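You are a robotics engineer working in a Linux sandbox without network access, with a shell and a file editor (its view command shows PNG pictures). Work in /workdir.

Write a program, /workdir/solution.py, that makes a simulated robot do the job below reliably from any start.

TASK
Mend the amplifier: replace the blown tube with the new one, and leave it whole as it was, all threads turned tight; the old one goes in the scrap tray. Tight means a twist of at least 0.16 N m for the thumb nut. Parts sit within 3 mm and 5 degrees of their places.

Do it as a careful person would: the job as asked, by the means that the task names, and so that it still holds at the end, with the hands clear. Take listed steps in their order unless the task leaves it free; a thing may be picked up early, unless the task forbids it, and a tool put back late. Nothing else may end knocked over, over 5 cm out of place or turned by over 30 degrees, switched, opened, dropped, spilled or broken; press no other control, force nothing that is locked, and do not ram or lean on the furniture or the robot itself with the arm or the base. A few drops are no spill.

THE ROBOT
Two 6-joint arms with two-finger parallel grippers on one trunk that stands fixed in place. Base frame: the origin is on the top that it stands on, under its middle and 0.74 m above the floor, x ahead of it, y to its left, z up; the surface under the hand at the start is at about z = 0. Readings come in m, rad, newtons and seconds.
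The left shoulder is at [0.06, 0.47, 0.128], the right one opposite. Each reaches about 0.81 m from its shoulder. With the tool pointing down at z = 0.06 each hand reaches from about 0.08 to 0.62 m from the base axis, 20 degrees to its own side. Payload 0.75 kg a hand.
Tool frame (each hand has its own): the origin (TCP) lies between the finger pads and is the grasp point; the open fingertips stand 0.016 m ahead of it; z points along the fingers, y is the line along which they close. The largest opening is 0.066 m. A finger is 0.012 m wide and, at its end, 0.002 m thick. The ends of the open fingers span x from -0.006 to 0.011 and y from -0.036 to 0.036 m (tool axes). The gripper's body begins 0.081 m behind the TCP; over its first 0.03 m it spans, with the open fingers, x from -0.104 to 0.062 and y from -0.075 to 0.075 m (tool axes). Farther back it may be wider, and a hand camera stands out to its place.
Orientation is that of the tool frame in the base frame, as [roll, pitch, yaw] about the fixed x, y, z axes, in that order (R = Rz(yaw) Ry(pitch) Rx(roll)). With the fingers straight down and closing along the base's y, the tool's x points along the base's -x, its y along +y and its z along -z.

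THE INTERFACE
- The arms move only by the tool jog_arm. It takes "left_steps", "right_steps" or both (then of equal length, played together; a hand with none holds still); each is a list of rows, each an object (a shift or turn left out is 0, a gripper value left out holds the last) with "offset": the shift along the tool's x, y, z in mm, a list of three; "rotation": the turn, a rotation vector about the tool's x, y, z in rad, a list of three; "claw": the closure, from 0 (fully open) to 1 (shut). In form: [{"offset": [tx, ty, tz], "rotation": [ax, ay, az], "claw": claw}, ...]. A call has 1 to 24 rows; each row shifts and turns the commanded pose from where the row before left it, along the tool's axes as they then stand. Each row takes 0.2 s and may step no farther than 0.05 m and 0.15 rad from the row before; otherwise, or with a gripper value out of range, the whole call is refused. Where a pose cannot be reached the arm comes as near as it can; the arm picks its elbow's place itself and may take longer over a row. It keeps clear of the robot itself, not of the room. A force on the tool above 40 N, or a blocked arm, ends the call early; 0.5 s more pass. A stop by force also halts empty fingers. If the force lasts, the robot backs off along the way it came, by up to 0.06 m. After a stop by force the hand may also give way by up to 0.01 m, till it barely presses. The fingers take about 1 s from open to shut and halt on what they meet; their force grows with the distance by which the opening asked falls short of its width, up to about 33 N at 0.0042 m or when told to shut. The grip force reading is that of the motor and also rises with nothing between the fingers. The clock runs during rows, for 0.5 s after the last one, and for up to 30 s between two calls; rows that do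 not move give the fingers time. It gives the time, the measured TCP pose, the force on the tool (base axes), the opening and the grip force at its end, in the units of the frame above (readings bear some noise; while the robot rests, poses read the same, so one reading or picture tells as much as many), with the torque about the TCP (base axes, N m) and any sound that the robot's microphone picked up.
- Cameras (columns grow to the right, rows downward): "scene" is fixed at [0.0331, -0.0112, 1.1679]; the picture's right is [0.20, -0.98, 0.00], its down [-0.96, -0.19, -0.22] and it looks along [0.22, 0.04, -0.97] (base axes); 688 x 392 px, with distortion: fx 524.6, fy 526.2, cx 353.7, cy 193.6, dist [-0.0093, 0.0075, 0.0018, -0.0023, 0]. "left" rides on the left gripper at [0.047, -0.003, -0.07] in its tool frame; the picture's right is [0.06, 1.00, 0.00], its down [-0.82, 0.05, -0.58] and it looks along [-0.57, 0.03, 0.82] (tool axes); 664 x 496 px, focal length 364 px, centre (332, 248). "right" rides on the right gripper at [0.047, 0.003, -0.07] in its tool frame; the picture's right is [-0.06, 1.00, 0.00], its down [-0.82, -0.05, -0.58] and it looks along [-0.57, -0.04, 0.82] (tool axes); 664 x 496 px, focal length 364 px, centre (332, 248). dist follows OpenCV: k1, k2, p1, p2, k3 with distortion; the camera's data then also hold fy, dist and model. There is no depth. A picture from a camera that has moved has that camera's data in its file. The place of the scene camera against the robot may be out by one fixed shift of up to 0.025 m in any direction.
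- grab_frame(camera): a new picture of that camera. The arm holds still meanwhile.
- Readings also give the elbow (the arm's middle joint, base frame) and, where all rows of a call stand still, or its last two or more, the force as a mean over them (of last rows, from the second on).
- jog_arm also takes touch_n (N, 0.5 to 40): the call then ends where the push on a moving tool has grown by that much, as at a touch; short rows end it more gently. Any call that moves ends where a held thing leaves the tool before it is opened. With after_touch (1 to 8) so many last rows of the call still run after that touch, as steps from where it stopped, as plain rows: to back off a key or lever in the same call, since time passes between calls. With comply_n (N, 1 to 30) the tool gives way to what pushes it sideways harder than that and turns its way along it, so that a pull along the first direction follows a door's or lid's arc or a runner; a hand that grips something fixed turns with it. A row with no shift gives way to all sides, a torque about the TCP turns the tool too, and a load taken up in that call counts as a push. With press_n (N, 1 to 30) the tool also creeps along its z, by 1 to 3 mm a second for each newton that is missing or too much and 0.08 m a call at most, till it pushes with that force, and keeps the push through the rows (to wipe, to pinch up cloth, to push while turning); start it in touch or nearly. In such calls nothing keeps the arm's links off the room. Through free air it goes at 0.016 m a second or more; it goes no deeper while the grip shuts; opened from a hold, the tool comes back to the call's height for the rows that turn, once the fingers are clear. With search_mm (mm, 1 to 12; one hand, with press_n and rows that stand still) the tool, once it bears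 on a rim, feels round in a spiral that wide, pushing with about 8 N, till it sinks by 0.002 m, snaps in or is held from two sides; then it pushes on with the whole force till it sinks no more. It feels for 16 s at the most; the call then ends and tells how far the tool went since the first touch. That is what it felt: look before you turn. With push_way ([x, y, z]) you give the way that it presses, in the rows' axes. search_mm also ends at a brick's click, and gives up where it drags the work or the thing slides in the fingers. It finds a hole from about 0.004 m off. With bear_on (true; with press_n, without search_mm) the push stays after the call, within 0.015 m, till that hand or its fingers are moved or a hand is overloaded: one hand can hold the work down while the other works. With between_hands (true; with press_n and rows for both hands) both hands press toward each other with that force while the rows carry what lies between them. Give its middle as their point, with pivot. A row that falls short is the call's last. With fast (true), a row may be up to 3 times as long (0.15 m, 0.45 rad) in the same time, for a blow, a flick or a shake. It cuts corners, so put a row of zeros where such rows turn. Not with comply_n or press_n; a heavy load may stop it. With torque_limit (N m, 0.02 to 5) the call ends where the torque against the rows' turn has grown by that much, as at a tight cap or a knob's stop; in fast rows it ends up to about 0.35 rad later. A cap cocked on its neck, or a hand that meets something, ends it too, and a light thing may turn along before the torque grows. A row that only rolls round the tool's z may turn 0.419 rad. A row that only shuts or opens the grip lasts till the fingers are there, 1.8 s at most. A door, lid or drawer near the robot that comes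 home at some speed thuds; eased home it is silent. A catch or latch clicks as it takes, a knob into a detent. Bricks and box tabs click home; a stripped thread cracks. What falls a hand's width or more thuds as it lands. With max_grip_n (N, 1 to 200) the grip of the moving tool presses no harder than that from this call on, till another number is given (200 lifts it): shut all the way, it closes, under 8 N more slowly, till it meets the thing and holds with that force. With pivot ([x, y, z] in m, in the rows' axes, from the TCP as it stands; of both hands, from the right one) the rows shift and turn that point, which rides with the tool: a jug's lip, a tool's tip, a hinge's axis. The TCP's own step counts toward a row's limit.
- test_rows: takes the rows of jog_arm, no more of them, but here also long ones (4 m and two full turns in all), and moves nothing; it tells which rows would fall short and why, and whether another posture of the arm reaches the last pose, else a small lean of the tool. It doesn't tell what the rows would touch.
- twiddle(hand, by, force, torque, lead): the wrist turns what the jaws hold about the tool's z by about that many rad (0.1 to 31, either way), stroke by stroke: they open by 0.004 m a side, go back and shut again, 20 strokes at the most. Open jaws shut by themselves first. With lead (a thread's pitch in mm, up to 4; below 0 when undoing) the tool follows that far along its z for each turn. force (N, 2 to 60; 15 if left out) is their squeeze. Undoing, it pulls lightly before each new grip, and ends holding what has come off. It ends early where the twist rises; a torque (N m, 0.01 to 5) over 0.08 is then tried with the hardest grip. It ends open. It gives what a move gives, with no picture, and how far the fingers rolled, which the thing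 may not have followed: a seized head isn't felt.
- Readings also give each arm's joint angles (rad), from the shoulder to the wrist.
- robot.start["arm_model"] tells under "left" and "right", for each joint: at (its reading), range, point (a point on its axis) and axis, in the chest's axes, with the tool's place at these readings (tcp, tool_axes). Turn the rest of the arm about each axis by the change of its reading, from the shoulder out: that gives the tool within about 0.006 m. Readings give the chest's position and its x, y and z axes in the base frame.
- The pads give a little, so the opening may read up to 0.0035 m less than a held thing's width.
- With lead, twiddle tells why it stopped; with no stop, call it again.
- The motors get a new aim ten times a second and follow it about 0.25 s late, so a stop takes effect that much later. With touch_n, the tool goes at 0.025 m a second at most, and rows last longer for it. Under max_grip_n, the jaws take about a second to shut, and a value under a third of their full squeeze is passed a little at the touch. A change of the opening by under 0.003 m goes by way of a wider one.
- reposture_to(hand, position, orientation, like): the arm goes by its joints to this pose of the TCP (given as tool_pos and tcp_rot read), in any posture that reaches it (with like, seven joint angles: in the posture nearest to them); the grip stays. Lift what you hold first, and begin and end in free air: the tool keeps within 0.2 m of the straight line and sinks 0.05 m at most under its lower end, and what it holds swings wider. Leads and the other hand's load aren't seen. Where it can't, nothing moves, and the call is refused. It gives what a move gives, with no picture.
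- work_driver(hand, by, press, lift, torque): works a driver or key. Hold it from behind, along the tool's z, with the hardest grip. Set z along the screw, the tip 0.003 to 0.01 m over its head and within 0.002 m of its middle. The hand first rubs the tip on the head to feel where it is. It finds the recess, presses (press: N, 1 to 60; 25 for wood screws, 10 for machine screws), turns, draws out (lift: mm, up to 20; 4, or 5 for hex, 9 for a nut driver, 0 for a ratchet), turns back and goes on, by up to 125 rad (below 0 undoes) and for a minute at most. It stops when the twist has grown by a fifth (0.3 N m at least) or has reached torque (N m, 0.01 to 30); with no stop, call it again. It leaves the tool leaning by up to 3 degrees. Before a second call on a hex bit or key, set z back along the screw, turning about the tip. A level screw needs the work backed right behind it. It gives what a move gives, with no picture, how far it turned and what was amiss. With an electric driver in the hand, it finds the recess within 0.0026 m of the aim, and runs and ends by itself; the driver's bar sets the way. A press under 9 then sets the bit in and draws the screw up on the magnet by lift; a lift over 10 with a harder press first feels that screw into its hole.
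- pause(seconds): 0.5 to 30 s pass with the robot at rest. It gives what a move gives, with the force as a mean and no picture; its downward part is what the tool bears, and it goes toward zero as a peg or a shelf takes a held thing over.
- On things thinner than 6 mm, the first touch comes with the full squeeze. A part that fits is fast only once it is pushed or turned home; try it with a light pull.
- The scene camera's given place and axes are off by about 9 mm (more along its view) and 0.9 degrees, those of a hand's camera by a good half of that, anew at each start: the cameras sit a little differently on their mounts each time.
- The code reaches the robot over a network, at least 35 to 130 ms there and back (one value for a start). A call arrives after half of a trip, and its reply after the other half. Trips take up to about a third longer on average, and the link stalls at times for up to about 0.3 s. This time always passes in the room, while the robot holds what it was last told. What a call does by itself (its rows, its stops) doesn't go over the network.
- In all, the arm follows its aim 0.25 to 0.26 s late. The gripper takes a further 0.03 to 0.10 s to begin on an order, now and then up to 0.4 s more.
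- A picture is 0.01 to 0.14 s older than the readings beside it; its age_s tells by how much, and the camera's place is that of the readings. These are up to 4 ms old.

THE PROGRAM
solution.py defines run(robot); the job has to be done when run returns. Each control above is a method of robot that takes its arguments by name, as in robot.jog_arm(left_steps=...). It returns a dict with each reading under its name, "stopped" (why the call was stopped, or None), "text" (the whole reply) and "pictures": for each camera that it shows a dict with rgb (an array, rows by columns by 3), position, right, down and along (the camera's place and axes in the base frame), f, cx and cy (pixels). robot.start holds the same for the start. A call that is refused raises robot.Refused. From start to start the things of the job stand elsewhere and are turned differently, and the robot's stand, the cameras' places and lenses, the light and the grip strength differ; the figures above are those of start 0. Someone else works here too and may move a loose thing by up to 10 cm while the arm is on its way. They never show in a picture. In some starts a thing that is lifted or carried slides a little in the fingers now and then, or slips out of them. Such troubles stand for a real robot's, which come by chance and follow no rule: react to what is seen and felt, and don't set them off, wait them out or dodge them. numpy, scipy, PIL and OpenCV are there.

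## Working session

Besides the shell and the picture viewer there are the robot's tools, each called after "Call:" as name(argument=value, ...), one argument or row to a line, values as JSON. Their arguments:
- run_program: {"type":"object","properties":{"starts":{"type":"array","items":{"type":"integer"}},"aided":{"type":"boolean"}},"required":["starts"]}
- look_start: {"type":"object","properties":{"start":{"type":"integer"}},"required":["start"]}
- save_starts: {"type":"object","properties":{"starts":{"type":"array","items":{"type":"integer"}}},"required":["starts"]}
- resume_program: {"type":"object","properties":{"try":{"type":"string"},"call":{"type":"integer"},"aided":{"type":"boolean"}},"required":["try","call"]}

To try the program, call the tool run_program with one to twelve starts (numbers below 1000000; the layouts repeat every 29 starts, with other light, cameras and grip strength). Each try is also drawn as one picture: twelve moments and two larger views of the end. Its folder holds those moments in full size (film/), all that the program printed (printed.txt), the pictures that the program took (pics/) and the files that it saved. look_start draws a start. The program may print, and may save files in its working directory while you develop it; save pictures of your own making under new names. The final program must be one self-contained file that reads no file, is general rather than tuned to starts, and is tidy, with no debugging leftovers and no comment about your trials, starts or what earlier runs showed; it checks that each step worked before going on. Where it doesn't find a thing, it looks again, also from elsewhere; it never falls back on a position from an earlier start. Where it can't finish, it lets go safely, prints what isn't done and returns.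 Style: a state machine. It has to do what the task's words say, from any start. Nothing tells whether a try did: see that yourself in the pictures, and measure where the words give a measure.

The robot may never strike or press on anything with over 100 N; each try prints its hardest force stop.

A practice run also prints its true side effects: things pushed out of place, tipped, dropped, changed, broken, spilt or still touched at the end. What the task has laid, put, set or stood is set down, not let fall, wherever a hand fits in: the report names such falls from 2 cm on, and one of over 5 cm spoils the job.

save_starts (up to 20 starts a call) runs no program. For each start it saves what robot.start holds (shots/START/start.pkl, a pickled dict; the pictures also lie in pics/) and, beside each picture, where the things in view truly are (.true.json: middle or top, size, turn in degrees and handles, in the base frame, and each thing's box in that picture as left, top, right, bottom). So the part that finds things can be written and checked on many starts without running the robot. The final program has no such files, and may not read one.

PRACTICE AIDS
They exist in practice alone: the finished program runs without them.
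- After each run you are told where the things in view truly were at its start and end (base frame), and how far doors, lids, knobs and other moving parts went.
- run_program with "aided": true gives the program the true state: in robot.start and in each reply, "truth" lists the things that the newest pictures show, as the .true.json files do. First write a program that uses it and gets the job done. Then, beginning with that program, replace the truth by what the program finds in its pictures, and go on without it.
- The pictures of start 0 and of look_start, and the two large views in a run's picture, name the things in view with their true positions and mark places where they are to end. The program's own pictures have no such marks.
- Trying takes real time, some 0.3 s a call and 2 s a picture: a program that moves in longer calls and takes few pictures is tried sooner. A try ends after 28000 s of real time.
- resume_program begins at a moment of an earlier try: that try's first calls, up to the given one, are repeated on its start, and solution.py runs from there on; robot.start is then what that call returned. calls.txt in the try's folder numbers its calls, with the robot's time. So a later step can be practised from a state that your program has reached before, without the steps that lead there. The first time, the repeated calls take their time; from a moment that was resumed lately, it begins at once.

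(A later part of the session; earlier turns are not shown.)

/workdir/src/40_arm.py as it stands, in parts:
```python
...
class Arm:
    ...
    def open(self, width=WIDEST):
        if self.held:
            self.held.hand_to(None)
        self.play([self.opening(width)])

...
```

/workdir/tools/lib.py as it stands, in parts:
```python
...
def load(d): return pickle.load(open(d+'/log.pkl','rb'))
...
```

Call:
run_program(
  starts=[120,124,134,143,121,126,1000,54321],
  aided=true,
)

```text
start 120: the program ran to its end; ended at 951 s after 500 calls; force stops 0; side effects: none; picture: runs/023_start120/film.png
truly, at the start (base frame, m): tube cage middle [0.247, -0.08, 0.123], turned -90.0 degrees; rectifier tube middle [0.247, -0.136, 0.102], turned -90.0 degrees; new tube middle [0.091, 0.033, 0.016], turned -6.0 degrees; thumb nut middle [0.247, 0.046, 0.068], turned -90.0 degrees; thumb nut middle [0.247, -0.206, 0.068], turned -90.0 degrees; blown tube middle [0.247, -0.08, 0.102], turned -90.0 degrees; scrap tray inside top [0.342, 0.155, 0.004], turned -90.0 degrees; tuner washer middle [0.288, 0.505, 0.016], turned 90.0 degrees; tube amplifier middle [0.281, -0.08, 0.062], turned -90.0 degrees; tuner nut middle [0.326, 0.505, 0.012], turned 90.0 degrees; tuner washer middle [0.288, 0.545, 0.016], turned 90.0 degrees; tuner nut middle [0.326, 0.545, 0.012], turned 90.0 degrees; peg board middle [0.307, 0.565, 0.01], turned -90.0 degrees; bass neck middle [0.417, 0.566, 0.016], turned -90.0 degrees; amplifier leaflet middle [0.53, -0.051, 0.133], turned -88.0 degrees; bass neck leaflet middle [0.59, 0.56, 0.133], turned -90.0 degrees
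truly, at the end (base frame, m): tube cage middle [0.248, -0.081, 0.123], turned -90.0 degrees; rectifier tube middle [0.247, -0.136, 0.102], turned -90.0 degrees; new tube middle [0.247, -0.08, 0.102], turned -91.0 degrees; thumb nut middle [0.247, 0.046, 0.067], turned -126.0 degrees; thumb nut middle [0.247, -0.206, 0.067], turned -109.0 degrees; blown tube middle [0.348, 0.159, 0.019], turned 105.0 degrees; scrap tray inside top [0.342, 0.155, 0.004], turned -90.0 degrees; tuner washer middle [0.288, 0.505, 0.016], turned 90.0 degrees; tuner washer middle [0.288, 0.545, 0.016], turned 90.0 degrees; tuner nut middle [0.326, 0.505, 0.012], turned 90.0 degrees; tuner nut middle [0.326, 0.545, 0.012], turned 90.0 degrees; peg board middle [0.307, 0.565, 0.01], turned -90.0 degrees; gold pole piece middle [0.249, -0.666, 0.017], turned 90.0 degrees; silver pole piece middle [0.285, -0.666, 0.017], turned 90.0 degrees; bass neck middle [0.417, 0.566, 0.016], turned -90.0 degrees; bass tuner middle [0.315, 0.687, 0.027], turned -90.0 degrees
The amplifier is mended and the blown tube is in the scrap tray.

start 124: the program ran to its end; ended at 875 s after 480 calls; force stops 0; side effects: none; picture: runs/023_start124/film.png
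truly, at the start (base frame, m): tube cage middle [0.247, -0.08, 0.123], turned -90.0 degrees; new tube middle [0.178, 0.004, 0.039], turned -54.0 degrees; thumb nut middle [0.247, 0.046, 0.068], turned -90.0 degrees; thumb nut middle [0.247, -0.206, 0.068], turned -90.0 degrees; scrap tray inside top [0.342, 0.155, 0.004], turned -90.0 degrees; tube amplifier middle [0.281, -0.08, 0.062], turned -90.0 degrees; tuner washer middle [0.288, 0.505, 0.016], turned 90.0 degrees; tuner nut middle [0.326, 0.505, 0.012], turned 90.0 degrees; tuner washer middle [0.288, 0.545, 0.016], turned 90.0 degrees; tuner nut middle [0.326, 0.545, 0.012], turned 90.0 degrees; peg board middle [0.307, 0.565, 0.01], turned -90.0 degrees; bass neck middle [0.417, 0.566, 0.016], turned -90.0 degrees; amplifier leaflet middle [0.531, -0.137, 0.133], turned -83.0 degrees; bass neck leaflet middle [0.59, 0.56, 0.133], turned -90.0 degrees; tube rest middle [0.122, 0.031, 0.01], turned -99.0 degrees; bass tuner middle [0.315, 0.687, 0.027], turned -90.0 degrees
truly, at the end (base frame, m): tube cage middle [0.247, -0.081, 0.123], turned -90.0 degrees; thumb nut middle [0.247, 0.046, 0.067], turned -121.0 degrees; thumb nut middle [0.247, -0.206, 0.067], turned -95.0 degrees; blown tube middle [0.338, 0.157, 0.02], turned -78.0 degrees; scrap tray inside top [0.342, 0.155, 0.004], turned -90.0 degrees; tuner washer middle [0.288, 0.505, 0.016], turned 90.0 degrees; peg board middle [0.307, 0.565, 0.01], turned -90.0 degrees; gold pole piece middle [0.249, -0.666, 0.017], turned 90.0 degrees; silver pole piece middle [0.285, -0.666, 0.017], turned 90.0 degrees; bass neck middle [0.417, 0.566, 0.016], turned -90.0 degrees; bass tuner middle [0.315, 0.687, 0.027], turned -90.0 degrees; pole holder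 middle [0.267, -0.73, 0.007], turned -90.0 degrees; bass tuner middle [0.315, 0.741, 0.027], turned -90.0 degrees; cream bobbin middle [0.372, -0.74, 0.007], turned -90.0 degrees; scrap tray middle [0.342, 0.155, 0.016], turned -90.0 degrees; bass neck leaflet middle [0.59, 0.56, 0.133], turned -90.0 degrees
The amplifier is mended and the blown tube is in the scrap tray.

start 134: the program ran to its end; ended at 944 s after 489 calls; force stops 2, the hardest at 75 N; side effects: none; picture: runs/023_start134/film.png
truly, at the start (base frame, m): tube cage middle [0.147, -0.08, 0.123], turned -90.0 degrees; rectifier tube middle [0.147, -0.136, 0.102], turned -90.0 degrees; new tube middle [0.096, 0.257, 0.015], turned 176.0 degrees; thumb nut middle [0.147, 0.046, 0.068], turned -90.0 degrees; thumb nut middle [0.147, -0.206, 0.068], turned -90.0 degrees; blown tube middle [0.147, -0.08, 0.102], turned -90.0 degrees; scrap tray inside top [0.242, 0.155, 0.004], turned -90.0 degrees; tube amplifier middle [0.181, -0.08, 0.062], turned -90.0 degrees; amplifier leaflet middle [0.442, -0.183, 0.133], turned -87.0 degrees; bass neck leaflet middle [0.49, 0.56, 0.133], turned -90.0 degrees; tuner nut middle [0.226, 0.505, 0.012], turned 90.0 degrees; tuner washer middle [0.188, 0.505, 0.016], turned 90.0 degrees; tuner nut middle [0.226, 0.545, 0.012], turned 90.0 degrees; bass neck middle [0.317, 0.566, 0.016], turned -90.0 degrees; peg board middle [0.207, 0.565, 0.01], turned -90.0 degrees; bass tuner middle [0.215, 0.687, 0.027], turned -90.0 degrees
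truly, at the end (base frame, m): tube cage middle [-0.029, -0.233, 0.065], turned -120.0 degrees; rectifier tube middle [0.147, -0.136, 0.102], turned -90.0 degrees; new tube middle [0.184, -0.074, 0.074], turned -165.0 degrees; thumb nut middle [0.185, 0.044, 0.066], turned -68.0 degrees; blown tube middle [0.241, 0.156, 0.02], turned -76.0 degrees; scrap tray inside top [0.242, 0.155, 0.004], turned -90.0 degrees; tuner washer middle [0.188, 0.505, 0.016], turned 90.0 degrees; tuner nut middle [0.226, 0.505, 0.012], turned 90.0 degrees; tuner nut middle [0.226, 0.545, 0.012], turned 90.0 degrees; peg board middle [0.207, 0.565, 0.01], turned -90.0 degrees; bass neck middle [0.317, 0.566, 0.016], turned -90.0 degrees; silver pole piece middle [0.185, -0.666, 0.017], turned 90.0 degrees; bass neck leaflet middle [0.49, 0.56, 0.133], turned -90.0 degrees; pole holder middle [0.167, -0.73, 0.007], turned -90.0 degrees; cream bobbin middle [0.272, -0.74, 0.007], turned -90.0 degrees; black bobbin middle [0.332, -0.74, 0.007], turned -90.0 degrees
Stopped because the step recover keeps failing.
Not done: fitting the new tube.
Not done: fitting the cage.
Not done: fitting the right thumb nut.
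Not done: fitting the left thumb nut.

start 143: the program ran to its end; ended at 821 s after 452 calls; force stops 0; side effects: none; picture: runs/023_start143/film.png
truly, at the start (base frame, m): tube cage middle [0.247, -0.08, 0.123], turned -90.0 degrees; rectifier tube middle [0.247, -0.136, 0.102], turned -90.0 degrees; new tube middle [0.112, 0.212, 0.016], turned 154.0 degrees; thumb nut middle [0.247, 0.046, 0.068], turned -90.0 degrees; thumb nut middle [0.247, -0.206, 0.068], turned -90.0 degrees; blown tube middle [0.247, -0.08, 0.102], turned -90.0 degrees; scrap tray inside top [0.342, 0.155, 0.004], turned -90.0 degrees; tube amplifier middle [0.281, -0.08, 0.062], turned -90.0 degrees; tuner washer middle [0.288, 0.505, 0.016], turned 90.0 degrees; tuner nut middle [0.326, 0.505, 0.012], turned 90.0 degrees; tuner washer middle [0.288, 0.545, 0.016], turned 90.0 degrees; tuner nut middle [0.326, 0.545, 0.012], turned 90.0 degrees; peg board middle [0.307, 0.565, 0.01], turned -90.0 degrees; bass neck middle [0.417, 0.566, 0.016], turned -90.0 degrees; bass tuner middle [0.315, 0.687, 0.027], turned -90.0 degrees; amplifier leaflet middle [0.563, -0.121, 0.133], turned -94.0 degrees
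truly, at the end (base frame, m): tube cage middle [0.247, -0.08, 0.123], turned -90.0 degrees; rectifier tube middle [0.247, -0.136, 0.102], turned -90.0 degrees; new tube middle [0.112, 0.212, 0.016], turned 154.0 degrees; thumb nut middle [0.287, 0.046, 0.066], turned -68.0 degrees; thumb nut middle [0.304, -0.324, 0.012], turned -124.0 degrees; blown tube middle [0.247, -0.08, 0.102], turned -89.0 degrees; scrap tray inside top [0.342, 0.155, 0.004], turned -90.0 degrees; tuner nut middle [0.326, 0.505, 0.012], turned 90.0 degrees; peg board middle [0.307, 0.565, 0.01], turned -90.0 degrees; gold pole piece middle [0.249, -0.666, 0.017], turned 90.0 degrees; silver pole piece middle [0.285, -0.666, 0.017], turned 90.0 degrees; bass neck middle [0.417, 0.566, 0.016], turned -90.0 degrees; bass tuner middle [0.315, 0.687, 0.027], turned -90.0 degrees; pole holder middle [0.267, -0.73, 0.007], turned -90.0 degrees; bass tuner middle [0.315, 0.741, 0.027], turned -90.0 degrees; cream bobbin middle [0.372, -0.74, 0.007], turned -90.0 degrees
Stopped because the step recover keeps failing.
Not done: fitting the right thumb nut.
Not done: fitting the left thumb nut.

start 121: the program ran to its end; ended at 1415 s after 709 calls; force stops 9, the hardest at 59 N; side effects: amp chassis was pushed out of place; picture: runs/023_start121/film.png
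truly, at the start (base frame, m): tube cage middle [0.297, -0.23, 0.123], turned -90.0 degrees; new tube middle [0.031, -0.108, 0.043], turned 119.0 degrees; thumb nut middle [0.297, -0.104, 0.068], turned -90.0 degrees; thumb nut middle [0.297, -0.356, 0.068], turned -90.0 degrees; scrap tray inside top [0.392, 0.005, 0.004], turned -90.0 degrees; tuner washer middle [0.338, 0.395, 0.016], turned 90.0 degrees; bass tuner middle [0.365, 0.537, 0.027], turned -90.0 degrees; peg board middle [0.357, 0.415, 0.01], turned -90.0 degrees; tuner nut middle [0.376, 0.395, 0.012], turned 90.0 degrees; tuner washer middle [0.338, 0.355, 0.016], turned 90.0 degrees; bass tuner middle [0.365, 0.591, 0.027], turned -90.0 degrees; tuner nut middle [0.376, 0.355, 0.012], turned 90.0 degrees; bass neck middle [0.467, 0.416, 0.016], turned -90.0 degrees; bass tuner middle [0.365, 0.645, 0.027], turned -90.0 degrees; tube amplifier middle [0.331, -0.23, 0.062], turned -90.0 degrees; bass tuner middle [0.365, 0.699, 0.027], turned -90.0 degrees
truly, at the end (base frame, m): tube cage middle [0.261, -0.519, 0.146], turned -62.0 degrees; rectifier tube middle [0.2, -0.433, 0.015], turned 121.0 degrees; new tube middle [0.031, -0.108, 0.043], turned 119.0 degrees; thumb nut middle [0.207, -0.403, 0.095], turned -162.0 degrees; thumb nut middle [0.386, -0.589, 0.07], turned -32.0 degrees; blown tube middle [0.165, -0.385, 0.015], turned -106.0 degrees; scrap tray inside top [0.392, 0.005, 0.004], turned -90.0 degrees; tube amplifier middle [0.304, -0.489, 0.075], turned -56.0 degrees; tuner washer middle [0.338, 0.395, 0.016], turned 90.0 degrees; bass tuner middle [0.365, 0.537, 0.027], turned -90.0 degrees; peg board middle [0.357, 0.415, 0.01], turned -90.0 degrees; tuner washer middle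 [0.338, 0.355, 0.016], turned 90.0 degrees; bass tuner middle [0.365, 0.591, 0.027], turned -90.0 degrees; tuner nut middle [0.376, 0.395, 0.012], turned 90.0 degrees; tuner nut middle [0.376, 0.355, 0.012], turned 90.0 degrees; bass tuner middle [0.365, 0.645, 0.027], turned -90.0 degrees
Stopped because the step recover keeps failing.
Not done: taking off the cage.
Not done: scrapping the blown tube.
Not done: fitting the new tube.
Not done: fitting the cage.
Not done: fitting the right thumb nut.
Not done: fitting the left thumb nut.

start 126: the program ran to its end; ended at 789 s after 397 calls; force stops 0; side effects: none; picture: runs/023_start126/film.png
truly, at the start (base frame, m): tube cage middle [0.147, -0.08, 0.123], turned -90.0 degrees; new tube middle [0.021, 0.188, 0.043], turned 137.0 degrees; thumb nut middle [0.147, 0.046, 0.068], turned -90.0 degrees; thumb nut middle [0.147, -0.206, 0.068], turned -90.0 degrees; scrap tray inside top [0.242, 0.155, 0.004], turned -90.0 degrees; amplifier leaflet middle [0.465, -0.176, 0.133], turned -87.0 degrees; bass neck leaflet middle [0.49, 0.56, 0.133], turned -90.0 degrees; tuner nut middle [0.226, 0.505, 0.012], turned 90.0 degrees; tube amplifier middle [0.181, -0.08, 0.062], turned -90.0 degrees; tuner washer middle [0.188, 0.505, 0.016], turned 90.0 degrees; tuner nut middle [0.226, 0.545, 0.012], turned 90.0 degrees; bass neck middle [0.317, 0.566, 0.016], turned -90.0 degrees; tuner washer middle [0.188, 0.545, 0.016], turned 90.0 degrees; peg board middle [0.207, 0.565, 0.01], turned -90.0 degrees; bass tuner middle [0.215, 0.687, 0.027], turned -90.0 degrees
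truly, at the end (base frame, m): tube cage middle [-0.025, -0.233, 0.065], turned -30.0 degrees; rectifier tube middle [0.147, -0.136, 0.102], turned -90.0 degrees; new tube middle [0.021, 0.188, 0.043], turned 137.0 degrees; thumb nut middle [0.185, 0.047, 0.066], turned -68.0 degrees; thumb nut middle [0.184, -0.203, 0.066], turned -82.0 degrees; blown tube middle [0.219, 0.153, 0.02], turned 158.0 degrees; scrap tray inside top [0.241, 0.154, 0.004], turned -90.0 degrees; tuner washer middle [0.188, 0.505, 0.016], turned 90.0 degrees; tuner nut middle [0.226, 0.505, 0.012], turned 90.0 degrees; tuner washer middle [0.188, 0.545, 0.016], turned 90.0 degrees; tuner nut middle [0.226, 0.545, 0.012], turned 90.0 degrees; peg board middle [0.207, 0.565, 0.01], turned -90.0 degrees; bass neck middle [0.317, 0.566, 0.016], turned -90.0 degrees; silver pole piece middle [0.185, -0.666, 0.017], turned 90.0 degrees; bass neck leaflet middle [0.49, 0.56, 0.133], turned -90.0 degrees; bass tuner middle [0.215, 0.687, 0.027], turned -90.0 degrees
Stopped because the step hand_over keeps failing.
Not done: scrapping the blown tube.
Not done: fitting the new tube.
Not done: fitting the cage.
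Not done: fitting the right thumb nut.
Not done: fitting the left thumb nut.

start 1000: the program ran to its end; ended at 791 s after 422 calls; force stops 0; side effects: none; picture: runs/023_start1000/film.png
truly, at the start (base frame, m): tube cage middle [0.247, -0.08, 0.123], turned -90.0 degrees; rectifier tube middle [0.247, -0.136, 0.102], turned -90.0 degrees; new tube middle [0.137, -0.112, 0.043], turned 132.0 degrees; thumb nut middle [0.247, 0.046, 0.068], turned -90.0 degrees; thumb nut middle [0.247, -0.206, 0.068], turned -90.0 degrees; blown tube middle [0.247, -0.08, 0.102], turned -90.0 degrees; scrap tray inside top [0.342, 0.155, 0.004], turned -90.0 degrees; tuner washer middle [0.288, 0.505, 0.016], turned 90.0 degrees; tube amplifier middle [0.281, -0.08, 0.062], turned -90.0 degrees; tuner nut middle [0.326, 0.505, 0.012], turned 90.0 degrees; tuner washer middle [0.288, 0.545, 0.016], turned 90.0 degrees; tuner nut middle [0.326, 0.545, 0.012], turned 90.0 degrees; peg board middle [0.307, 0.565, 0.01], turned -90.0 degrees; bass neck middle [0.417, 0.566, 0.016], turned -90.0 degrees; amplifier leaflet middle [0.553, -0.249, 0.133], turned -91.0 degrees; bass tuner middle [0.315, 0.687, 0.027], turned -90.0 degrees
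truly, at the end (base frame, m): tube cage middle [0.247, -0.081, 0.123], turned -90.0 degrees; rectifier tube middle [0.247, -0.136, 0.102], turned -90.0 degrees; new tube middle [0.247, -0.08, 0.102], turned -90.0 degrees; thumb nut middle [0.247, 0.046, 0.067], turned -123.0 degrees; thumb nut middle [0.247, -0.206, 0.067], turned -112.0 degrees; blown tube middle [0.334, 0.151, 0.02], turned -76.0 degrees; scrap tray inside top [0.342, 0.155, 0.004], turned -90.0 degrees; tuner washer middle [0.288, 0.505, 0.016], turned 90.0 degrees; tuner washer middle [0.288, 0.545, 0.016], turned 90.0 degrees; tuner nut middle [0.326, 0.505, 0.012], turned 90.0 degrees; tuner nut middle [0.326, 0.545, 0.012], turned 90.0 degrees; peg board middle [0.307, 0.565, 0.01], turned -90.0 degrees; gold pole piece middle [0.249, -0.666, 0.017], turned 90.0 degrees; silver pole piece middle [0.285, -0.666, 0.017], turned 90.0 degrees; bass neck middle [0.417, 0.566, 0.016], turned -90.0 degrees; bass tuner middle [0.315, 0.687, 0.027], turned -90.0 degrees
The amplifier is mended and the blown tube is in the scrap tray.

start 54321: the program ran to its end; ended at 952 s after 498 calls; force stops 0; side effects: none; picture: runs/023_start54321/film.png
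truly, at the start (base frame, m): tube cage middle [0.247, -0.08, 0.123], turned -90.0 degrees; rectifier tube middle [0.247, -0.136, 0.102], turned -90.0 degrees; new tube middle [0.091, 0.033, 0.016], turned -6.0 degrees; thumb nut middle [0.247, 0.046, 0.068], turned -90.0 degrees; thumb nut middle [0.247, -0.206, 0.068], turned -90.0 degrees; blown tube middle [0.247, -0.08, 0.102], turned -90.0 degrees; scrap tray inside top [0.342, 0.155, 0.004], turned -90.0 degrees; tube amplifier middle [0.281, -0.08, 0.062], turned -90.0 degrees; tuner washer middle [0.288, 0.505, 0.016], turned 90.0 degrees; tuner nut middle [0.326, 0.505, 0.012], turned 90.0 degrees; tuner washer middle [0.288, 0.545, 0.016], turned 90.0 degrees; tuner nut middle [0.326, 0.545, 0.012], turned 90.0 degrees; peg board middle [0.307, 0.565, 0.01], turned -90.0 degrees; bass neck middle [0.417, 0.566, 0.016], turned -90.0 degrees; amplifier leaflet middle [0.53, -0.051, 0.133], turned -88.0 degrees; bass neck leaflet middle [0.59, 0.56, 0.133], turned -90.0 degrees
truly, at the end (base frame, m): tube cage middle [0.247, -0.081, 0.123], turned -90.0 degrees; rectifier tube middle [0.247, -0.136, 0.102], turned -90.0 degrees; new tube middle [0.091, 0.033, 0.016], turned -6.0 degrees; thumb nut middle [0.247, 0.046, 0.067], turned -155.0 degrees; thumb nut middle [0.247, -0.206, 0.067], turned -93.0 degrees; blown tube middle [0.247, -0.08, 0.102], turned -89.0 degrees; scrap tray inside top [0.342, 0.155, 0.004], turned -90.0 degrees; tuner washer middle [0.288, 0.505, 0.016], turned 90.0 degrees; tuner washer middle [0.288, 0.545, 0.016], turned 90.0 degrees; tuner nut middle [0.326, 0.505, 0.012], turned 90.0 degrees; tuner nut middle [0.326, 0.545, 0.012], turned 90.0 degrees; peg board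 middle [0.307, 0.565, 0.01], turned -90.0 degrees; gold pole piece middle [0.249, -0.666, 0.017], turned 90.0 degrees; silver pole piece middle [0.285, -0.666, 0.017], turned 90.0 degrees; bass neck middle [0.417, 0.566, 0.016], turned -90.0 degrees; bass tuner middle [0.315, 0.687, 0.027], turned -90.0 degrees
The amplifier is mended and the blown tube is in the scrap tray.
```

```bash
cd /workdir && tools/states '023*' | sed -E 's/(!!\([^)]*\) [0-9]+:recover.[a-zN]+ )\1*/\1/g' | cut -c1-1150
```

```text
120 | 0:survey.N 21:undo.l+ 43:lift.l 52:set_aside.l 64:undo.r+ 86:lift.r 95:set_aside.r 107:pick.c 117:set_aside.c 129:pick.b 140:hand_over.b 153:scrap.b FAIL#160 !!(the scrap tray is not in sight) 160:recover.b 164:scrap.b 182:find.n 192:pick.n FAIL#195 195:find.n 204:pick.n 215:hand_over.n 227:set_aside.n 240:find.n 246:pick.n 258:plug_in.n 276:pick.c 287:fit_cage.c 329:pick.r 340:start.r+ 365:wind.r+ 383:tighten.r 422:pick.l 434:start.l 449:wind.l+ 466:tighten.l 499:finish.l | align<.7: [0.62, 0.6, 0.6, 0.0, 0.52, 0.3, 0.0, 0.0, 0.62, 0.0, 0.3, 0.2, 0.1, 0.0, 0.0, 0.69, 0.54, 0.54, 0.54, 0.66, 0.61, 0.57, 0.69, 0.62, 0.62, 0.57, 0.63, 0.66, 0.6, 0.69, 0.68]
121 | 0:survey.N 21:undo.l !!(l; the commanded pose is now the measured one) 29:recover.l 33:undo.l+ 54:lift.l 64:set_aside.l !!(the left thumb nut left the fingers) 67:recover.l 71:find.l 78:pick.l !!( hand does not get down to the left thumb nut) 88:recover.l 92:pick.l !!( hand does not get down to the left thumb nut) 100:recover.l 104:pick.l !!(the left thumb nut left the fingers) 115:recover.l 119:find.l 124:pick.l !!(the left thumb nut left the fingers) 135:recover.l 139:find.l 144:pick.l !!(the left thumb nut left the fingers) 154:recover.l 158:find.l 166:undo.r+ 189:lift.r 199:set_aside.r 211:pick.c !!();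 the commanded pose is now the measured one) 221:recover.c 223:set_aside.c !!(d; the commanded pose is now the measured one) 226:recover.c 228:set_aside.c !!(); the commanded pose is now the measured one) 230:recover.c 233:set_aside.c !!(); the commanded pose is now the measured one) 235:recover.c 238:set_aside.c !!(); the commanded pose is now the measured one) 240:recover.c 243:set_aside.c !!(); the commanded pose is now the measured one) 245:recover.c 248:set_aside.c !!(); the commanded pose is now the measured one) 250:re
124 | 0:survey.N 21:undo.l+ 45:lift.l 54:set_aside.l 68:undo.r+ 93:lift.r 103:set_aside.r 119:pick.c 130:set_aside.c 143:pick.b 153:scrap.b 175:find.n 179:pick.n 190:plug_in.n 215:pick.n 224:plug_in.n+ 267:pick.c 279:fit_cage.c 315:pick.r 327:start.r 341:wind.r+ 360:tighten.r 396:pick.l 408:start.l 432:wind.l+ 449:tighten.l 479:finish.l | align<.7: [0.63, 0.53, 0.46, 0.43, 0.6, 0.63, 0.42, 0.49, 0.48, 0.48, 0.53, 0.65, 0.59, 0.59, 0.65, 0.64, 0.68, 0.66, 0.63, 0.58, 0.68]
126 | 0:survey.N 21:undo.l+ 45:lift.l 54:set_aside.l 67:undo.r+ 91:lift.r 100:set_aside.r 112:pick.c 122:set_aside.c 137:pick.b 146:scrap.b !!(the hand cannot get into the scrap tray) 154:recover.b 158:hand_over.b+++++++ FAIL#262 !!(the right camera does not find the blown tube) 262:recover.b 265:hand_over.b FAIL#274 !!(the right camera does not find the blown tube) 274:recover.b 277:hand_over.b+++++ !!(the step hand_over keeps failing) | align<.7: [0.68, 0.66, 0.68, 0.0, 0.0, 0.0, 0.0, 0.1, 0.3, 0.0, 0.67, 0.68]
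134 | 0:survey.N 21:undo.l+ 44:lift.l 53:set_aside.l 68:undo.r+ 92:lift.r 103:set_aside.r 116:pick.c 128:set_aside.c 142:pick.b 154:scrap.b 175:find.n FAIL#177 !!(); the commanded pose is now the measured one) 183:recover.n 187:find.n !!(); the commanded pose is now the measured one) 189:recover.n 193:find.n FAIL#195 FAIL#209 FAIL#213 FAIL#218 FAIL#221 FAIL#227 FAIL#237 FAIL#246 258:pick.n 261:find.n FAIL#264 276:pick.n 286:hand_over.n 301:plug_in.n++ FAIL#348 !!(the new tube cannot be made out in the hand) 348:recover.n 351:plug_in.n FAIL#359 !!(the new tube cannot be made out in the hand) 359:recover.n 362:plug_in.n FAIL#379 !!(the new tube cannot be made out in the hand) 379:recover.n 382:plug_in.n FAIL#387 !!(the new tube cannot be made out in the hand) 387:recover.n 390:plug_in.n FAIL#395 !!(the new tube cannot be made out in the hand) 395:recover.n 398:hand_over.n FAIL#400 !!(the new tube cannot be made out in the hand) 400:recover.n 402:hand_over.n FAIL#404 !!(the new tube cannot be made out in the hand) 404:recover.n 406:hand_over.n FAIL#408 !!(the new tube cannot be made out in the hand) 408:recover.n 410:hand_over.n FAIL#4
143 | 0:survey.N 21:undo.l+ 43:lift.l 52:set_aside.l 66:undo.r+ 89:lift.r !!(the right thumb nut left the fingers) 98:recover.r 102:find.r FAIL#105 FAIL#107 113:pick.c 123:set_aside.c 136:pick.b 146:scrap.b FAIL#147 167:find.n FAIL#183 198:pick.n 208:hand_over.n FAIL#210 !!(the new tube cannot be made out in the hand) 210:recover.n 213:hand_over.n 225:plug_in.n 248:pick.c 257:fit_cage.c 297:pick.r 309:set_aside.r !!(here is no free place for the right thumb nut) 310:recover.r 313:set_aside.r !!(here is no free place for the right thumb nut) 314:recover.r 317:set_aside.r !!(here is no free place for the right thumb nut) 318:recover.r 321:set_aside.r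 !!(here is no free place for the right thumb nut) 322:recover.r 325:set_aside.r !!(here is no free place for the right thumb nut) 326:recover.r 329:set_aside.r !!(here is no free place for the right thumb nut) 330:recover.r 332:set_aside.r !!(here is no free place for the right thumb nut) 333:recover.r 335:set_aside.r !!(here is no free place for the right thumb nut) 336:recover.r 338:set_aside.r !!(here is no free place for the right thumb nut) 339:recover.r 341:set_aside.r !!(here is no
1000 | 0:survey.N 21:undo.l+ 45:lift.l 56:set_aside.l 70:undo.r+ 92:lift.r 101:set_aside.r 113:pick.c 126:set_aside.c 142:pick.b 153:scrap.b 173:find.n 181:pick.n 193:plug_in.n 213:pick.c 222:fit_cage.c 249:pick.r 260:start.r 275:wind.r+ 294:tighten.r 337:pick.l 348:start.l 370:wind.l+ 389:tighten.l 421:finish.l | align<.7: [0.55, 0.0, 0.0, 0.0, 0.5, 0.3, 0.0, 0.0, 0.0, 0.67, 0.61, 0.67, 0.69, 0.65, 0.67, 0.68]
54321 | 0:survey.N FAIL#21 21:find.n 33:undo.l+ 56:lift.l 66:set_aside.l 78:undo.r+ 102:lift.r 112:set_aside.r 124:pick.c 135:set_aside.c 150:pick.b 159:scrap.b FAIL#160 181:pick.n 184:find.n 194:pick.n !!(no hand can get at the new tube) 194:recover.n 198:pick.n 221:hand_over.n 234:plug_in.n 268:pick.c 277:fit_cage.c 317:pick.r 329:start.r 346:wind.r+ 365:tighten.r 401:pick.l 414:start.l+ 441:wind.l+ 460:tighten.l 497:finish.l | align<.7: [0.0, 0.67, 0.62, 0.61, 0.42, 0.4, 0.0, 0.0, 0.21, 0.0, 0.2, 0.69, 0.5, 0.47, 0.48, 0.6, 0.61, 0.67, 0.59, 0.67, 0.62, 0.59, 0.62, 0.66, 0.62, 0.64, 0.69, 0.67, 0.65]
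```

```bash
cd /workdir && W=230 tools/seg 023_start121 24 30; echo ...; W=200 tools/seg 023_start121 60 88 | grep -v "look/align"; echo ...;  W=200 tools/seg 023_start121 111 115| grep -v "look/align"; W=200 tools/seg 023_start121 154 166 | grep locate;  W=160 tools/seg 023_start121 218 221
```

```text
#24   f29 look/align 0.86 n183 chi0.7
#24   locate left nut: ok f30 0.88/0.53 n60 of1 [0.0 125.5 59.3][0.0 -0.2] yaw -89.4 d0.8mm 0.6deg TRUE-est[0.0 0.5 1.2] yaw 0 tilt 0
#25 t64 l 5 | [301.4 -102.7 80.1][-14.8 -0.4] hd -90.0 F[1 -3 1] Tz0.01 w33.8
#26 t65 l 3 | [296.8 -103.2 76.9][-14.6 0.3] hd -89.9 F[-0 1 -0] Tz0.00 w33.8
#27 t66 l 3 | [298.1 -103.8 81.3][-14.9 -0.1] hd -90.0 F[3 -5 0] Tz0.00 w33.8
#28 t69 l 11 g=200 | [299.2 -103.1 81.9][-14.9 -0.2] hd -0.8 F[-1 4 -0] Tz-0.01 w25.1
#29 t75 l 19 g=10 | [319.9 -92.9 81.8][-14.6 -0.9] hd -87.6 F[2 -5 2] Tz-0.01 w8.0 stopped in row 17 (left hand): the held thing left the tool
!!! TROUBLE the left hand was stopped: stopped in row 17 (left hand): the held thing left the tool
=== #29 recover left nut
#30 t77 l 1 | [322.2 -92.1 80.3][-14.5 -1.2] hd -87.4 F[4 -7 2] Tz0.03 w20.1
...
#60 t163 l 4 | [297.8 -103.4 86.4][-14.9 -0.1] hd -90.8 F[4 -8 3] Tz-0.01 w22.0
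#61 t164 l 3 | [297.6 -103.0 85.1][-14.3 0.2] hd -90.9 F[2 -8 0] Tz0.02 w22.0
#62 t166 l 6 | [297.6 -103.1 85.7][-14.4 0.2] hd -90.6 F[6 -17 -1] Tz-0.01 w22.0
#63 t167 l 3 | [297.4 -102.6 86.1][-13.4 0.6] hd -90.6 F[5 -11 0] Tz0.01 w22.0
#64   gauge left nut: ok f39 0.78/0.41 n36 of1 [-0.3 125.7 65.2][-0.3 0.6] yaw -90.1 d1.0mm 1.4deg TRUE-est[0.2 0.3 0.3] yaw -68 tilt 0
=== #64 set_aside left nut
#65   f40 overview/align 0.74 n96 chi0.3
#66 t170 l 4 | [297.3 -102.9 86.3][-13.8 0.5] hd -90.6 F[11 -26 0] Tz-0.03 w22.0
#67 t170 l 5 | [305.7 -89.6 88.3][-13.2 0.4] hd -91.4 F[-5 17 0] Tz-0.15 w3.8 stopped in row 2 (left hand): the force on the tool passed its limit at 40 N (the readings are from after the stop)
!!! TROUBLE the left nut left the fingers
=== #67 recover left nut
#68 t173 l 1 | [315.1 -88.4 84.0][-13.6 -0.1] hd -90.3 F[6 -7 2] Tz0.02 w16.0
#69 t175 l 8 | [305.3 -99.5 114.5][-16.2 -0.8] hd -90.9 F[3 -6 0] Tz-0.03 w16.0
#70 t176 r 1 | [216.3 -469.8 280.0][0.7 -0.9] hd -0.4 F[-1 -0 -1] Tz0.02 w66.1
#71   f41 overview/align 0.76 n104 chi0.3
=== #71 find left nut
#72 t178 l 5 | [299.1 -58.7 182.0][-15.4 2.6] hd -101.4 F[3 -6 0] Tz0.01 w16.0
#73 t179 l 1 | [299.1 -58.2 182.2][-15.4 2.6] hd -101.4 F[1 -0 0] Tz-0.01 w66.1
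#74   locate left nut: ok f43 0.93/0.74 n38 of1 [0.0 128.0 68.1][0.3 -0.1] yaw -91.0 d13.7mm 0.6deg TRUE-est[1.0 -2.0 -2.6] yaw 256 tilt 0
#75 t184 l 17 | [206.4 467.2 267.0][-2.7 0.1] hd 0.2 F[-0 -0 0] Tz0.00 w66.1
#76 t187 r 12 | [293.0 -115.5 276.0][-1.0 -0.2] hd 60.0 F[-2 -4 -3] Tz0.02 w66.1
#77 t188 r 5 | [294.3 -112.1 183.3][-0.6 0.2] hd 59.6 F[2 2 0] Tz0.03 w66.1
#78   locate left nut: ok f45 0.88/0.85 n73 of1 [-0.1 126.1 66.0][0.2 -0.0] yaw -91.2 d2.8mm 0.2deg TRUE-est[1.1 -0.1 -0.5] yaw 256 tilt 0
=== #78 pick left nut
#79 t191 r 5 | [293.4 -112.9 282.6][-0.3 0.0] hd 59.9 F[-3 -3 -2] Tz-0.01 w66.1
#80 t194 r 12 | [220.6 -466.4 279.4][0.9 -1.1] hd 0.2 F[1 0 -0] Tz-0.02 w66.1
#81 t198 l 17 | [286.1 -110.9 116.6][-11.9 -11.5] hd -46.2 F[1 -4 1] Tz0.03 w66.1
#82 t199 l 1 | [286.2 -110.6 118.1][-11.8 -11.6] hd -46.2 F[-2 6 -2] Tz0.00 w33.8
#83   locate left nut: ok f47 0.97/0.81 n66 of1 [-0.0 126.0 65.4][-0.1 0.0] yaw -90.6 d0.6mm 0.6deg TRUE-est[1.0 -0.1 0.1] yaw 256 tilt 0
#84 t200 l 3 | [288.3 -110.9 112.1][-12.2 -10.8] hd -46.6 F[-2 -1 5] Tz-0.16 w33.8
#85 t202 l 3 | [288.1 -110.7 107.6][-12.1 -10.4] hd -47.0 F[-2 -2 7] Tz-0.27 w33.8
#86 t203 l 4 | [288.5 -109.8 98.9][-12.0 -10.6] hd -46.9 F[-6 6 5] Tz-0.19 w33.8
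#87 t204 l 3 | [289.2 -109.6 98.7][-12.3 -10.7] hd -46.5 F[-8 9 8] Tz-0.22 w33.8
#88 t205 l 4 | [289.1 -109.4 97.7][-12.3 -10.7] hd -46.4 F[-6 4 11] Tz-0.19 w33.8
!!! TROUBLE the hand does not get down to the left nut
=== #88 recover left nut
...
#111 t232 l 3 | [293.9 -103.2 82.3][-21.1 -4.9] hd -76.3 F[1 -2 1] Tz0.01 w34.2
#112 t233 l 4 | [295.4 -102.0 84.9][-21.1 -5.3] hd -76.3 F[-0 0 -2] Tz0.03 w34.2
#113 t234 l 2 g=200 | [295.9 -101.8 84.9][-21.2 -5.2] hd -76.3 F[0 -0 -0] Tz-0.03 w22.4
#114 t236 l 9 | [295.5 -97.8 90.2][-19.7 -4.9] hd -76.1 F[-1 1 -14] Tz0.03 w22.0
#115 t238 l 4 | [295.6 -99.9 107.6][-20.8 -5.2] hd -76.1 F[1 -5 1] Tz0.03 w0.0 stopped in row 4 (left hand): the held thing left the tool
!!! TROUBLE the left nut left the fingers
=== #115 recover left nut
#161   locate left nut: ok f83 1.00/0.74 n36 of7 [1.7 122.5 58.8][-0.1 -0.1] yaw 0.4 d29.3mm 1.0deg TRUE-est[-0.7 3.5 6.7] yaw 257 tilt 0
#166   locate left nut: ok f90 0.81/0.68 n38 of1 [1.7 122.7 59.0][-0.1 -0.1] yaw 0.3 d0.3mm 0.1deg TRUE-est[-0.7 3.3 6.5] yaw 257 tilt 0
#218 t429 r 3 | [297.0 -231.2 180.9][-0.3 0.1] hd 89.2 F[2 2 1] Tz-0.01 w36.1
#219 t431 r 2 g=200 | [297.0 -231.2 180.9][-0.3 0.1] hd 89.2 F[2 2 1] Tz-0.01 w6.5
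#220 t433 r 8 | [290.8 -226.5 192.5][-0.1 1.3] hd 89.7 F[-0 8 -13] Tz-0.10 w6.5
#221 t436 r 10 | [289.9 -224.6 249.7][-3.6 4.4] hd 94.2 F[-4 8 -19] Tz0.22 w7.2 heard: pop, pop stopped in row 10 (right hand): the force on the tool passed its
!!! TROUBLE the right hand was stopped: stopped in row 10 (right hand): the force on the tool passed its limit at 40 N (the readings are from after the stop)
=== #221 recover cage
```

```bash
cd /workdir && python3 - <<'E'
import pickle,numpy as np
L=pickle.load(open('runs/023_start121/log.pkl','rb'))
for i in (26,27,28,29,30): print(i,np.round(L[i][2]['left_joint angles'],2).tolist())
E
W=200 tools/seg 023_start121 38 59 | grep -v "look/align"|cut -c1-130|grep -E "g=|locate"; echo 143; W=220 tools/seg 023_start143 92 113 | grep -v "look/align" | grep -E "#9[3-9]|locate"; grep -E "(locate|gauge) (new|scrap|blown)" runs/023_start143/dev.txt | head -16 | cut -c1-170;  W=220 tools/seg 023_start143 297 309 | grep -E "locate|gauge|g="
```

```text
26 [1.13, 0.92, 0.0, 0.63, 0.12, 1.4, -0.45]
27 [1.13, 0.92, 0.0, 0.62, 0.12, 1.4, -0.45]
28 [1.13, 0.92, 0.0, 0.62, 0.12, 1.4, 1.1]
29 [1.09, 0.91, 0.0, 0.62, 0.11, 1.4, -0.45]
30 [1.09, 0.91, 0.0, 0.63, 0.1, 1.4, -0.45]
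#40 t92 l 15 g=10 | [291.7 -104.7 80.6][-14.7 0.5] hd -1.1 F[-4 6 -1] Tz0.01 w23.6
#41 t97 l 19 g=10 | [296.8 -103.9 82.9][-14.9 0.1] hd -0.9 F[-3 7 -0] Tz-0.03 w23.9
#42 t104 l 19 g=10 | [296.9 -104.1 81.8][-15.0 0.1] hd -1.0 F[0 -1 2] Tz-0.01 w23.9
#43 t109 l 19 g=10 | [296.3 -104.3 81.5][-15.0 0.2] hd -1.0 F[-3 4 0] Tz-0.01 w23.9
#44 t115 l 19 g=10 | [295.2 -104.8 81.2][-14.9 0.3] hd -1.2 F[-1 1 -0] Tz-0.03 w23.9
#45 t120 l 19 g=10 | [295.2 -104.7 80.9][-15.0 0.3] hd -1.2 F[-3 4 -0] Tz-0.04 w23.6
#47   locate left nut: ok f35 0.70/0.55 n49 of1 [-0.2 125.5 62.4][-0.3 0.1] yaw -90.1 d3.1mm 1.4deg TRUE-est[0.2 0.5 1.1] yaw 20 t
#49 t129 l 15 g=10 | [299.5 -102.6 86.9][-14.9 0.0] hd -0.7 F[-0 -0 3] Tz-0.04 w23.9
#50 t134 l 19 g=10 | [297.1 -103.2 84.3][-14.8 0.2] hd -0.9 F[0 -1 -0] Tz-0.04 w23.9
#51 t140 l 19 g=10 | [298.0 -103.6 83.9][-15.0 0.2] hd -0.9 F[2 -6 5] Tz-0.06 w23.9
#52 t146 l 19 g=10 | [298.0 -103.2 88.1][-15.0 0.2] hd -1.0 F[-0 1 2] Tz-0.02 w23.9
#53 t152 l 19 g=10 | [297.1 -104.2 84.6][-15.1 0.1] hd -0.8 F[-3 5 -1] Tz0.00 w23.9
#55   locate left nut: ok f37 0.90/0.57 n63 of1 [-0.2 125.6 64.8][-0.1 0.2] yaw -90.3 d2.4mm 0.2deg TRUE-est[0.2 0.4 0.7] yaw 200 
#58 t161 l 11 g=20 | [297.7 -103.1 85.1][-14.8 -0.0] hd -90.8 F[-2 7 1] Tz0.01 w22.4
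#59 t162 l 2 g=200 | [297.7 -103.1 85.1][-14.8 -0.0] hd -90.8 F[-3 6 0] Tz0.00 w22.0
143
#93 t259 r 11 g=20 | [246.0 -210.1 87.5][15.0 0.0] hd 89.6 F[0 0 -0] Tz-0.01 w22.4
#94 t261 r 2 g=200 | [245.5 -210.2 86.9][14.9 -0.0] hd 89.9 F[0 1 -0] Tz0.01 w22.1
#95 t262 r 4 | [245.3 -209.9 90.0][15.1 0.2] hd 89.9 F[1 2 -1] Tz0.04 w22.1
#96 t263 r 4 | [244.4 -210.6 93.3][14.9 0.5] hd 89.8 F[2 1 -2] Tz0.00 w22.1
#97 t265 r 4 | [244.5 -211.7 97.1][14.6 0.2] hd 89.9 F[-2 0 -3] Tz-0.01 w22.1
#98 t267 r 4 | [244.0 -213.6 110.3][14.3 0.1] hd 89.9 F[1 1 0] Tz0.00 w0.0 stopped in row 4 (right hand): the held thing left the tool
=== #98 recover right nut
#99 t268 l 1 | [217.1 467.8 282.3][-0.9 -1.3] hd -0.6 F[0 1 2] Tz0.00 w40.3
#105   locate right nut: FAIL f53 0.69/0.50 n11 of7 
#107   locate right nut: FAIL f60 0.53/0.34 n8 of7 
#109   locate right nut: ok f67 0.89/0.66 n40 of7 [48.9 -236.2 12.2][46.8 76.6] yaw -1.4 d140.7mm 121.0deg TRUE-est[0.7 1.1 -0.2] yaw -32 tilt 90
#111   locate right nut: ok f74 0.72/0.66 n28 of1 [48.9 -235.7 12.0][49.6 75.0] yaw -3.5 d0.6mm 2.1deg TRUE-est[0.9 0.8 0.0] yaw -32 tilt 90
#113   locate right nut: ok f76 0.82/0.71 n66 of1 [49.2 -235.2 11.7][48.3 76.0] yaw -2.4 d0.6mm 1.1deg TRUE-est[0.5 0.2 0.3] yaw -32 tilt 90
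#21   locate scrap tray: ok f21 0.77/0.82 n130 of6 [95.4 234.3 0.2][-0.2 0.4] yaw -0.4 d0.0mm 0.0deg TRUE-est[246.5 -79.4 -0.0] yaw 0 tilt 0 (3.7s)
#21   locate new tube: ok f25 0.60/0.43 n32 of6 [307.9 -305.6 18.1][-89.9 19.3] yaw 2.9 d0.0mm 0.0deg unmarked TRUE-est[-205.1 474.6 -0.6] yaw 244 tilt 92 (34.7s)
#139   locate blown tube: ok f87 0.82/0.72 n62 of1 [0.7 0.3 59.3][0.3 -0.4] yaw 1.0 d0.8mm 1.1deg TRUE-est[-0.4 -0.1 -1.3] yaw 0 tilt 0 (0.1s)
#146   gauge blown tube: ok f89 0.77/0.51 n50 of1 [-0.6 -0.7 79.7][-1.0 0.7] yaw -0.7 d0.4mm 1.9deg TRUE-est[0.0 -0.0 -0.7] yaw 0 tilt 1 (0.1s)
#147   locate scrap tray: ok f91 0.84/0.60 n21 of1 [94.7 233.3 -0.7][-0.0 0.1] yaw -0.1 d1.6mm 0.5deg TRUE-est[0.3 1.7 0.9] yaw 0 tilt 0 (0.0s)
#147   locate new tube: FAIL f92 0.00/0.00 n0 of1  (0.0s)
#153   locate scrap tray: ok f94 0.84/0.71 n69 of1 [94.4 234.4 0.2][-0.6 0.5] yaw -0.1 d1.5mm 0.6deg TRUE-est[0.5 0.4 -0.0] yaw 0 tilt 0 (0.1s)
#154   gauge blown tube: ok f96 0.72/0.30 n51 of1 [128.6 244.2 72.2][14.6 -53.1] yaw 5.7 d0.7mm 8.3deg TRUE-est[1.2 0.4 -0.4] yaw 10 tilt 54 (0.1s)
#167   locate blown tube: ok f98 0.53/0.25 n19 of1 [132.7 242.9 10.6][22.0 -58.2] yaw 8.7 d2.9mm 7.2deg TRUE-est[-4.3 5.8 -11.1] yaw 14 tilt 92 (0.1s)
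#170   locate new tube: ok f104 0.52/0.34 n14 of7 [266.0 -39.4 17.1][91.8 -7.9] yaw -4.9 d269.5mm 176.8deg unmarked TRUE-est[-397.2 375.2 0.6] yaw 244 tilt 92 (0.6s)
#172   locate new tube: ok f112 0.60/0.44 n15 of7 [-34.2 127.7 75.5][-44.2 80.6] yaw -1.3 d348.5mm 155.9deg unmarked TRUE-est[-139.3 143.2 -58.1] yaw 244 tilt 92 (1.4s)
#174   locate new tube: ok f117 0.74/0.53 n25 of7 [426.9 -324.3 18.0][-64.8 -64.8] yaw -0.0 d648.3mm 139.6deg unmarked TRUE-est[-530.8 585.2 -0.7] yaw 244 tilt 92 (0.8s)
#177   locate new tube: ok f128 0.71/0.41 n12 of7 [129.4 263.4 16.5][45.5 -80.0] yaw -0.4 d658.7mm 103.5deg unmarked TRUE-est[-226.2 50.4 1.0] yaw 244 tilt 92 (1.4s)
#181   locate new tube: ok f136 0.55/0.29 n32 of7 [-156.8 252.8 17.1][-81.7 41.8] yaw 2.9 d286.5mm 175.0deg unmarked TRUE-est[1.8 0.1 0.3] yaw 244 tilt 92 (1.3s)
#183   locate new tube: FAIL f142 0.47/0.24 n8 of7  (1.8s)
#187   locate new tube: ok f150 0.72/0.41 n28 of7 [305.4 -181.8 3.8][1.4 -30.6] yaw 0.3 d634.6mm 110.0deg unmarked TRUE-est[-418.0 474.8 -25.7] yaw 244 tilt 92 (0.6s)
#297   locate cage: ok f228 1.00/0.90 n91 of1 [-0.2 -0.0 57.5][-0.3 -0.0] yaw -0.1 d0.7mm 0.3deg TRUE-est[0.3 -0.3 -0.0] yaw 0 tilt 0
#303   locate right nut: ok f231 0.55/0.51 n21 of7 [49.2 -235.4 11.9][49.3 75.6] yaw -3.1 d0.3mm 0.7deg TRUE-est[0.6 0.5 0.1] yaw -32 tilt 90
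#306 t616 r 2 g=200 | [309.4 -325.9 20.4][23.3 35.6] hd -33.2 F[1 0 2] Tz0.03 w22.1
#309   gauge right nut: ok f238 0.80/0.41 n24 of1 [48.3 -235.9 38.7][50.0 76.2] yaw -3.6 d1.6mm 0.8deg TRUE-est[0.4 0.1 -1.6] yaw -33 tilt 90
```

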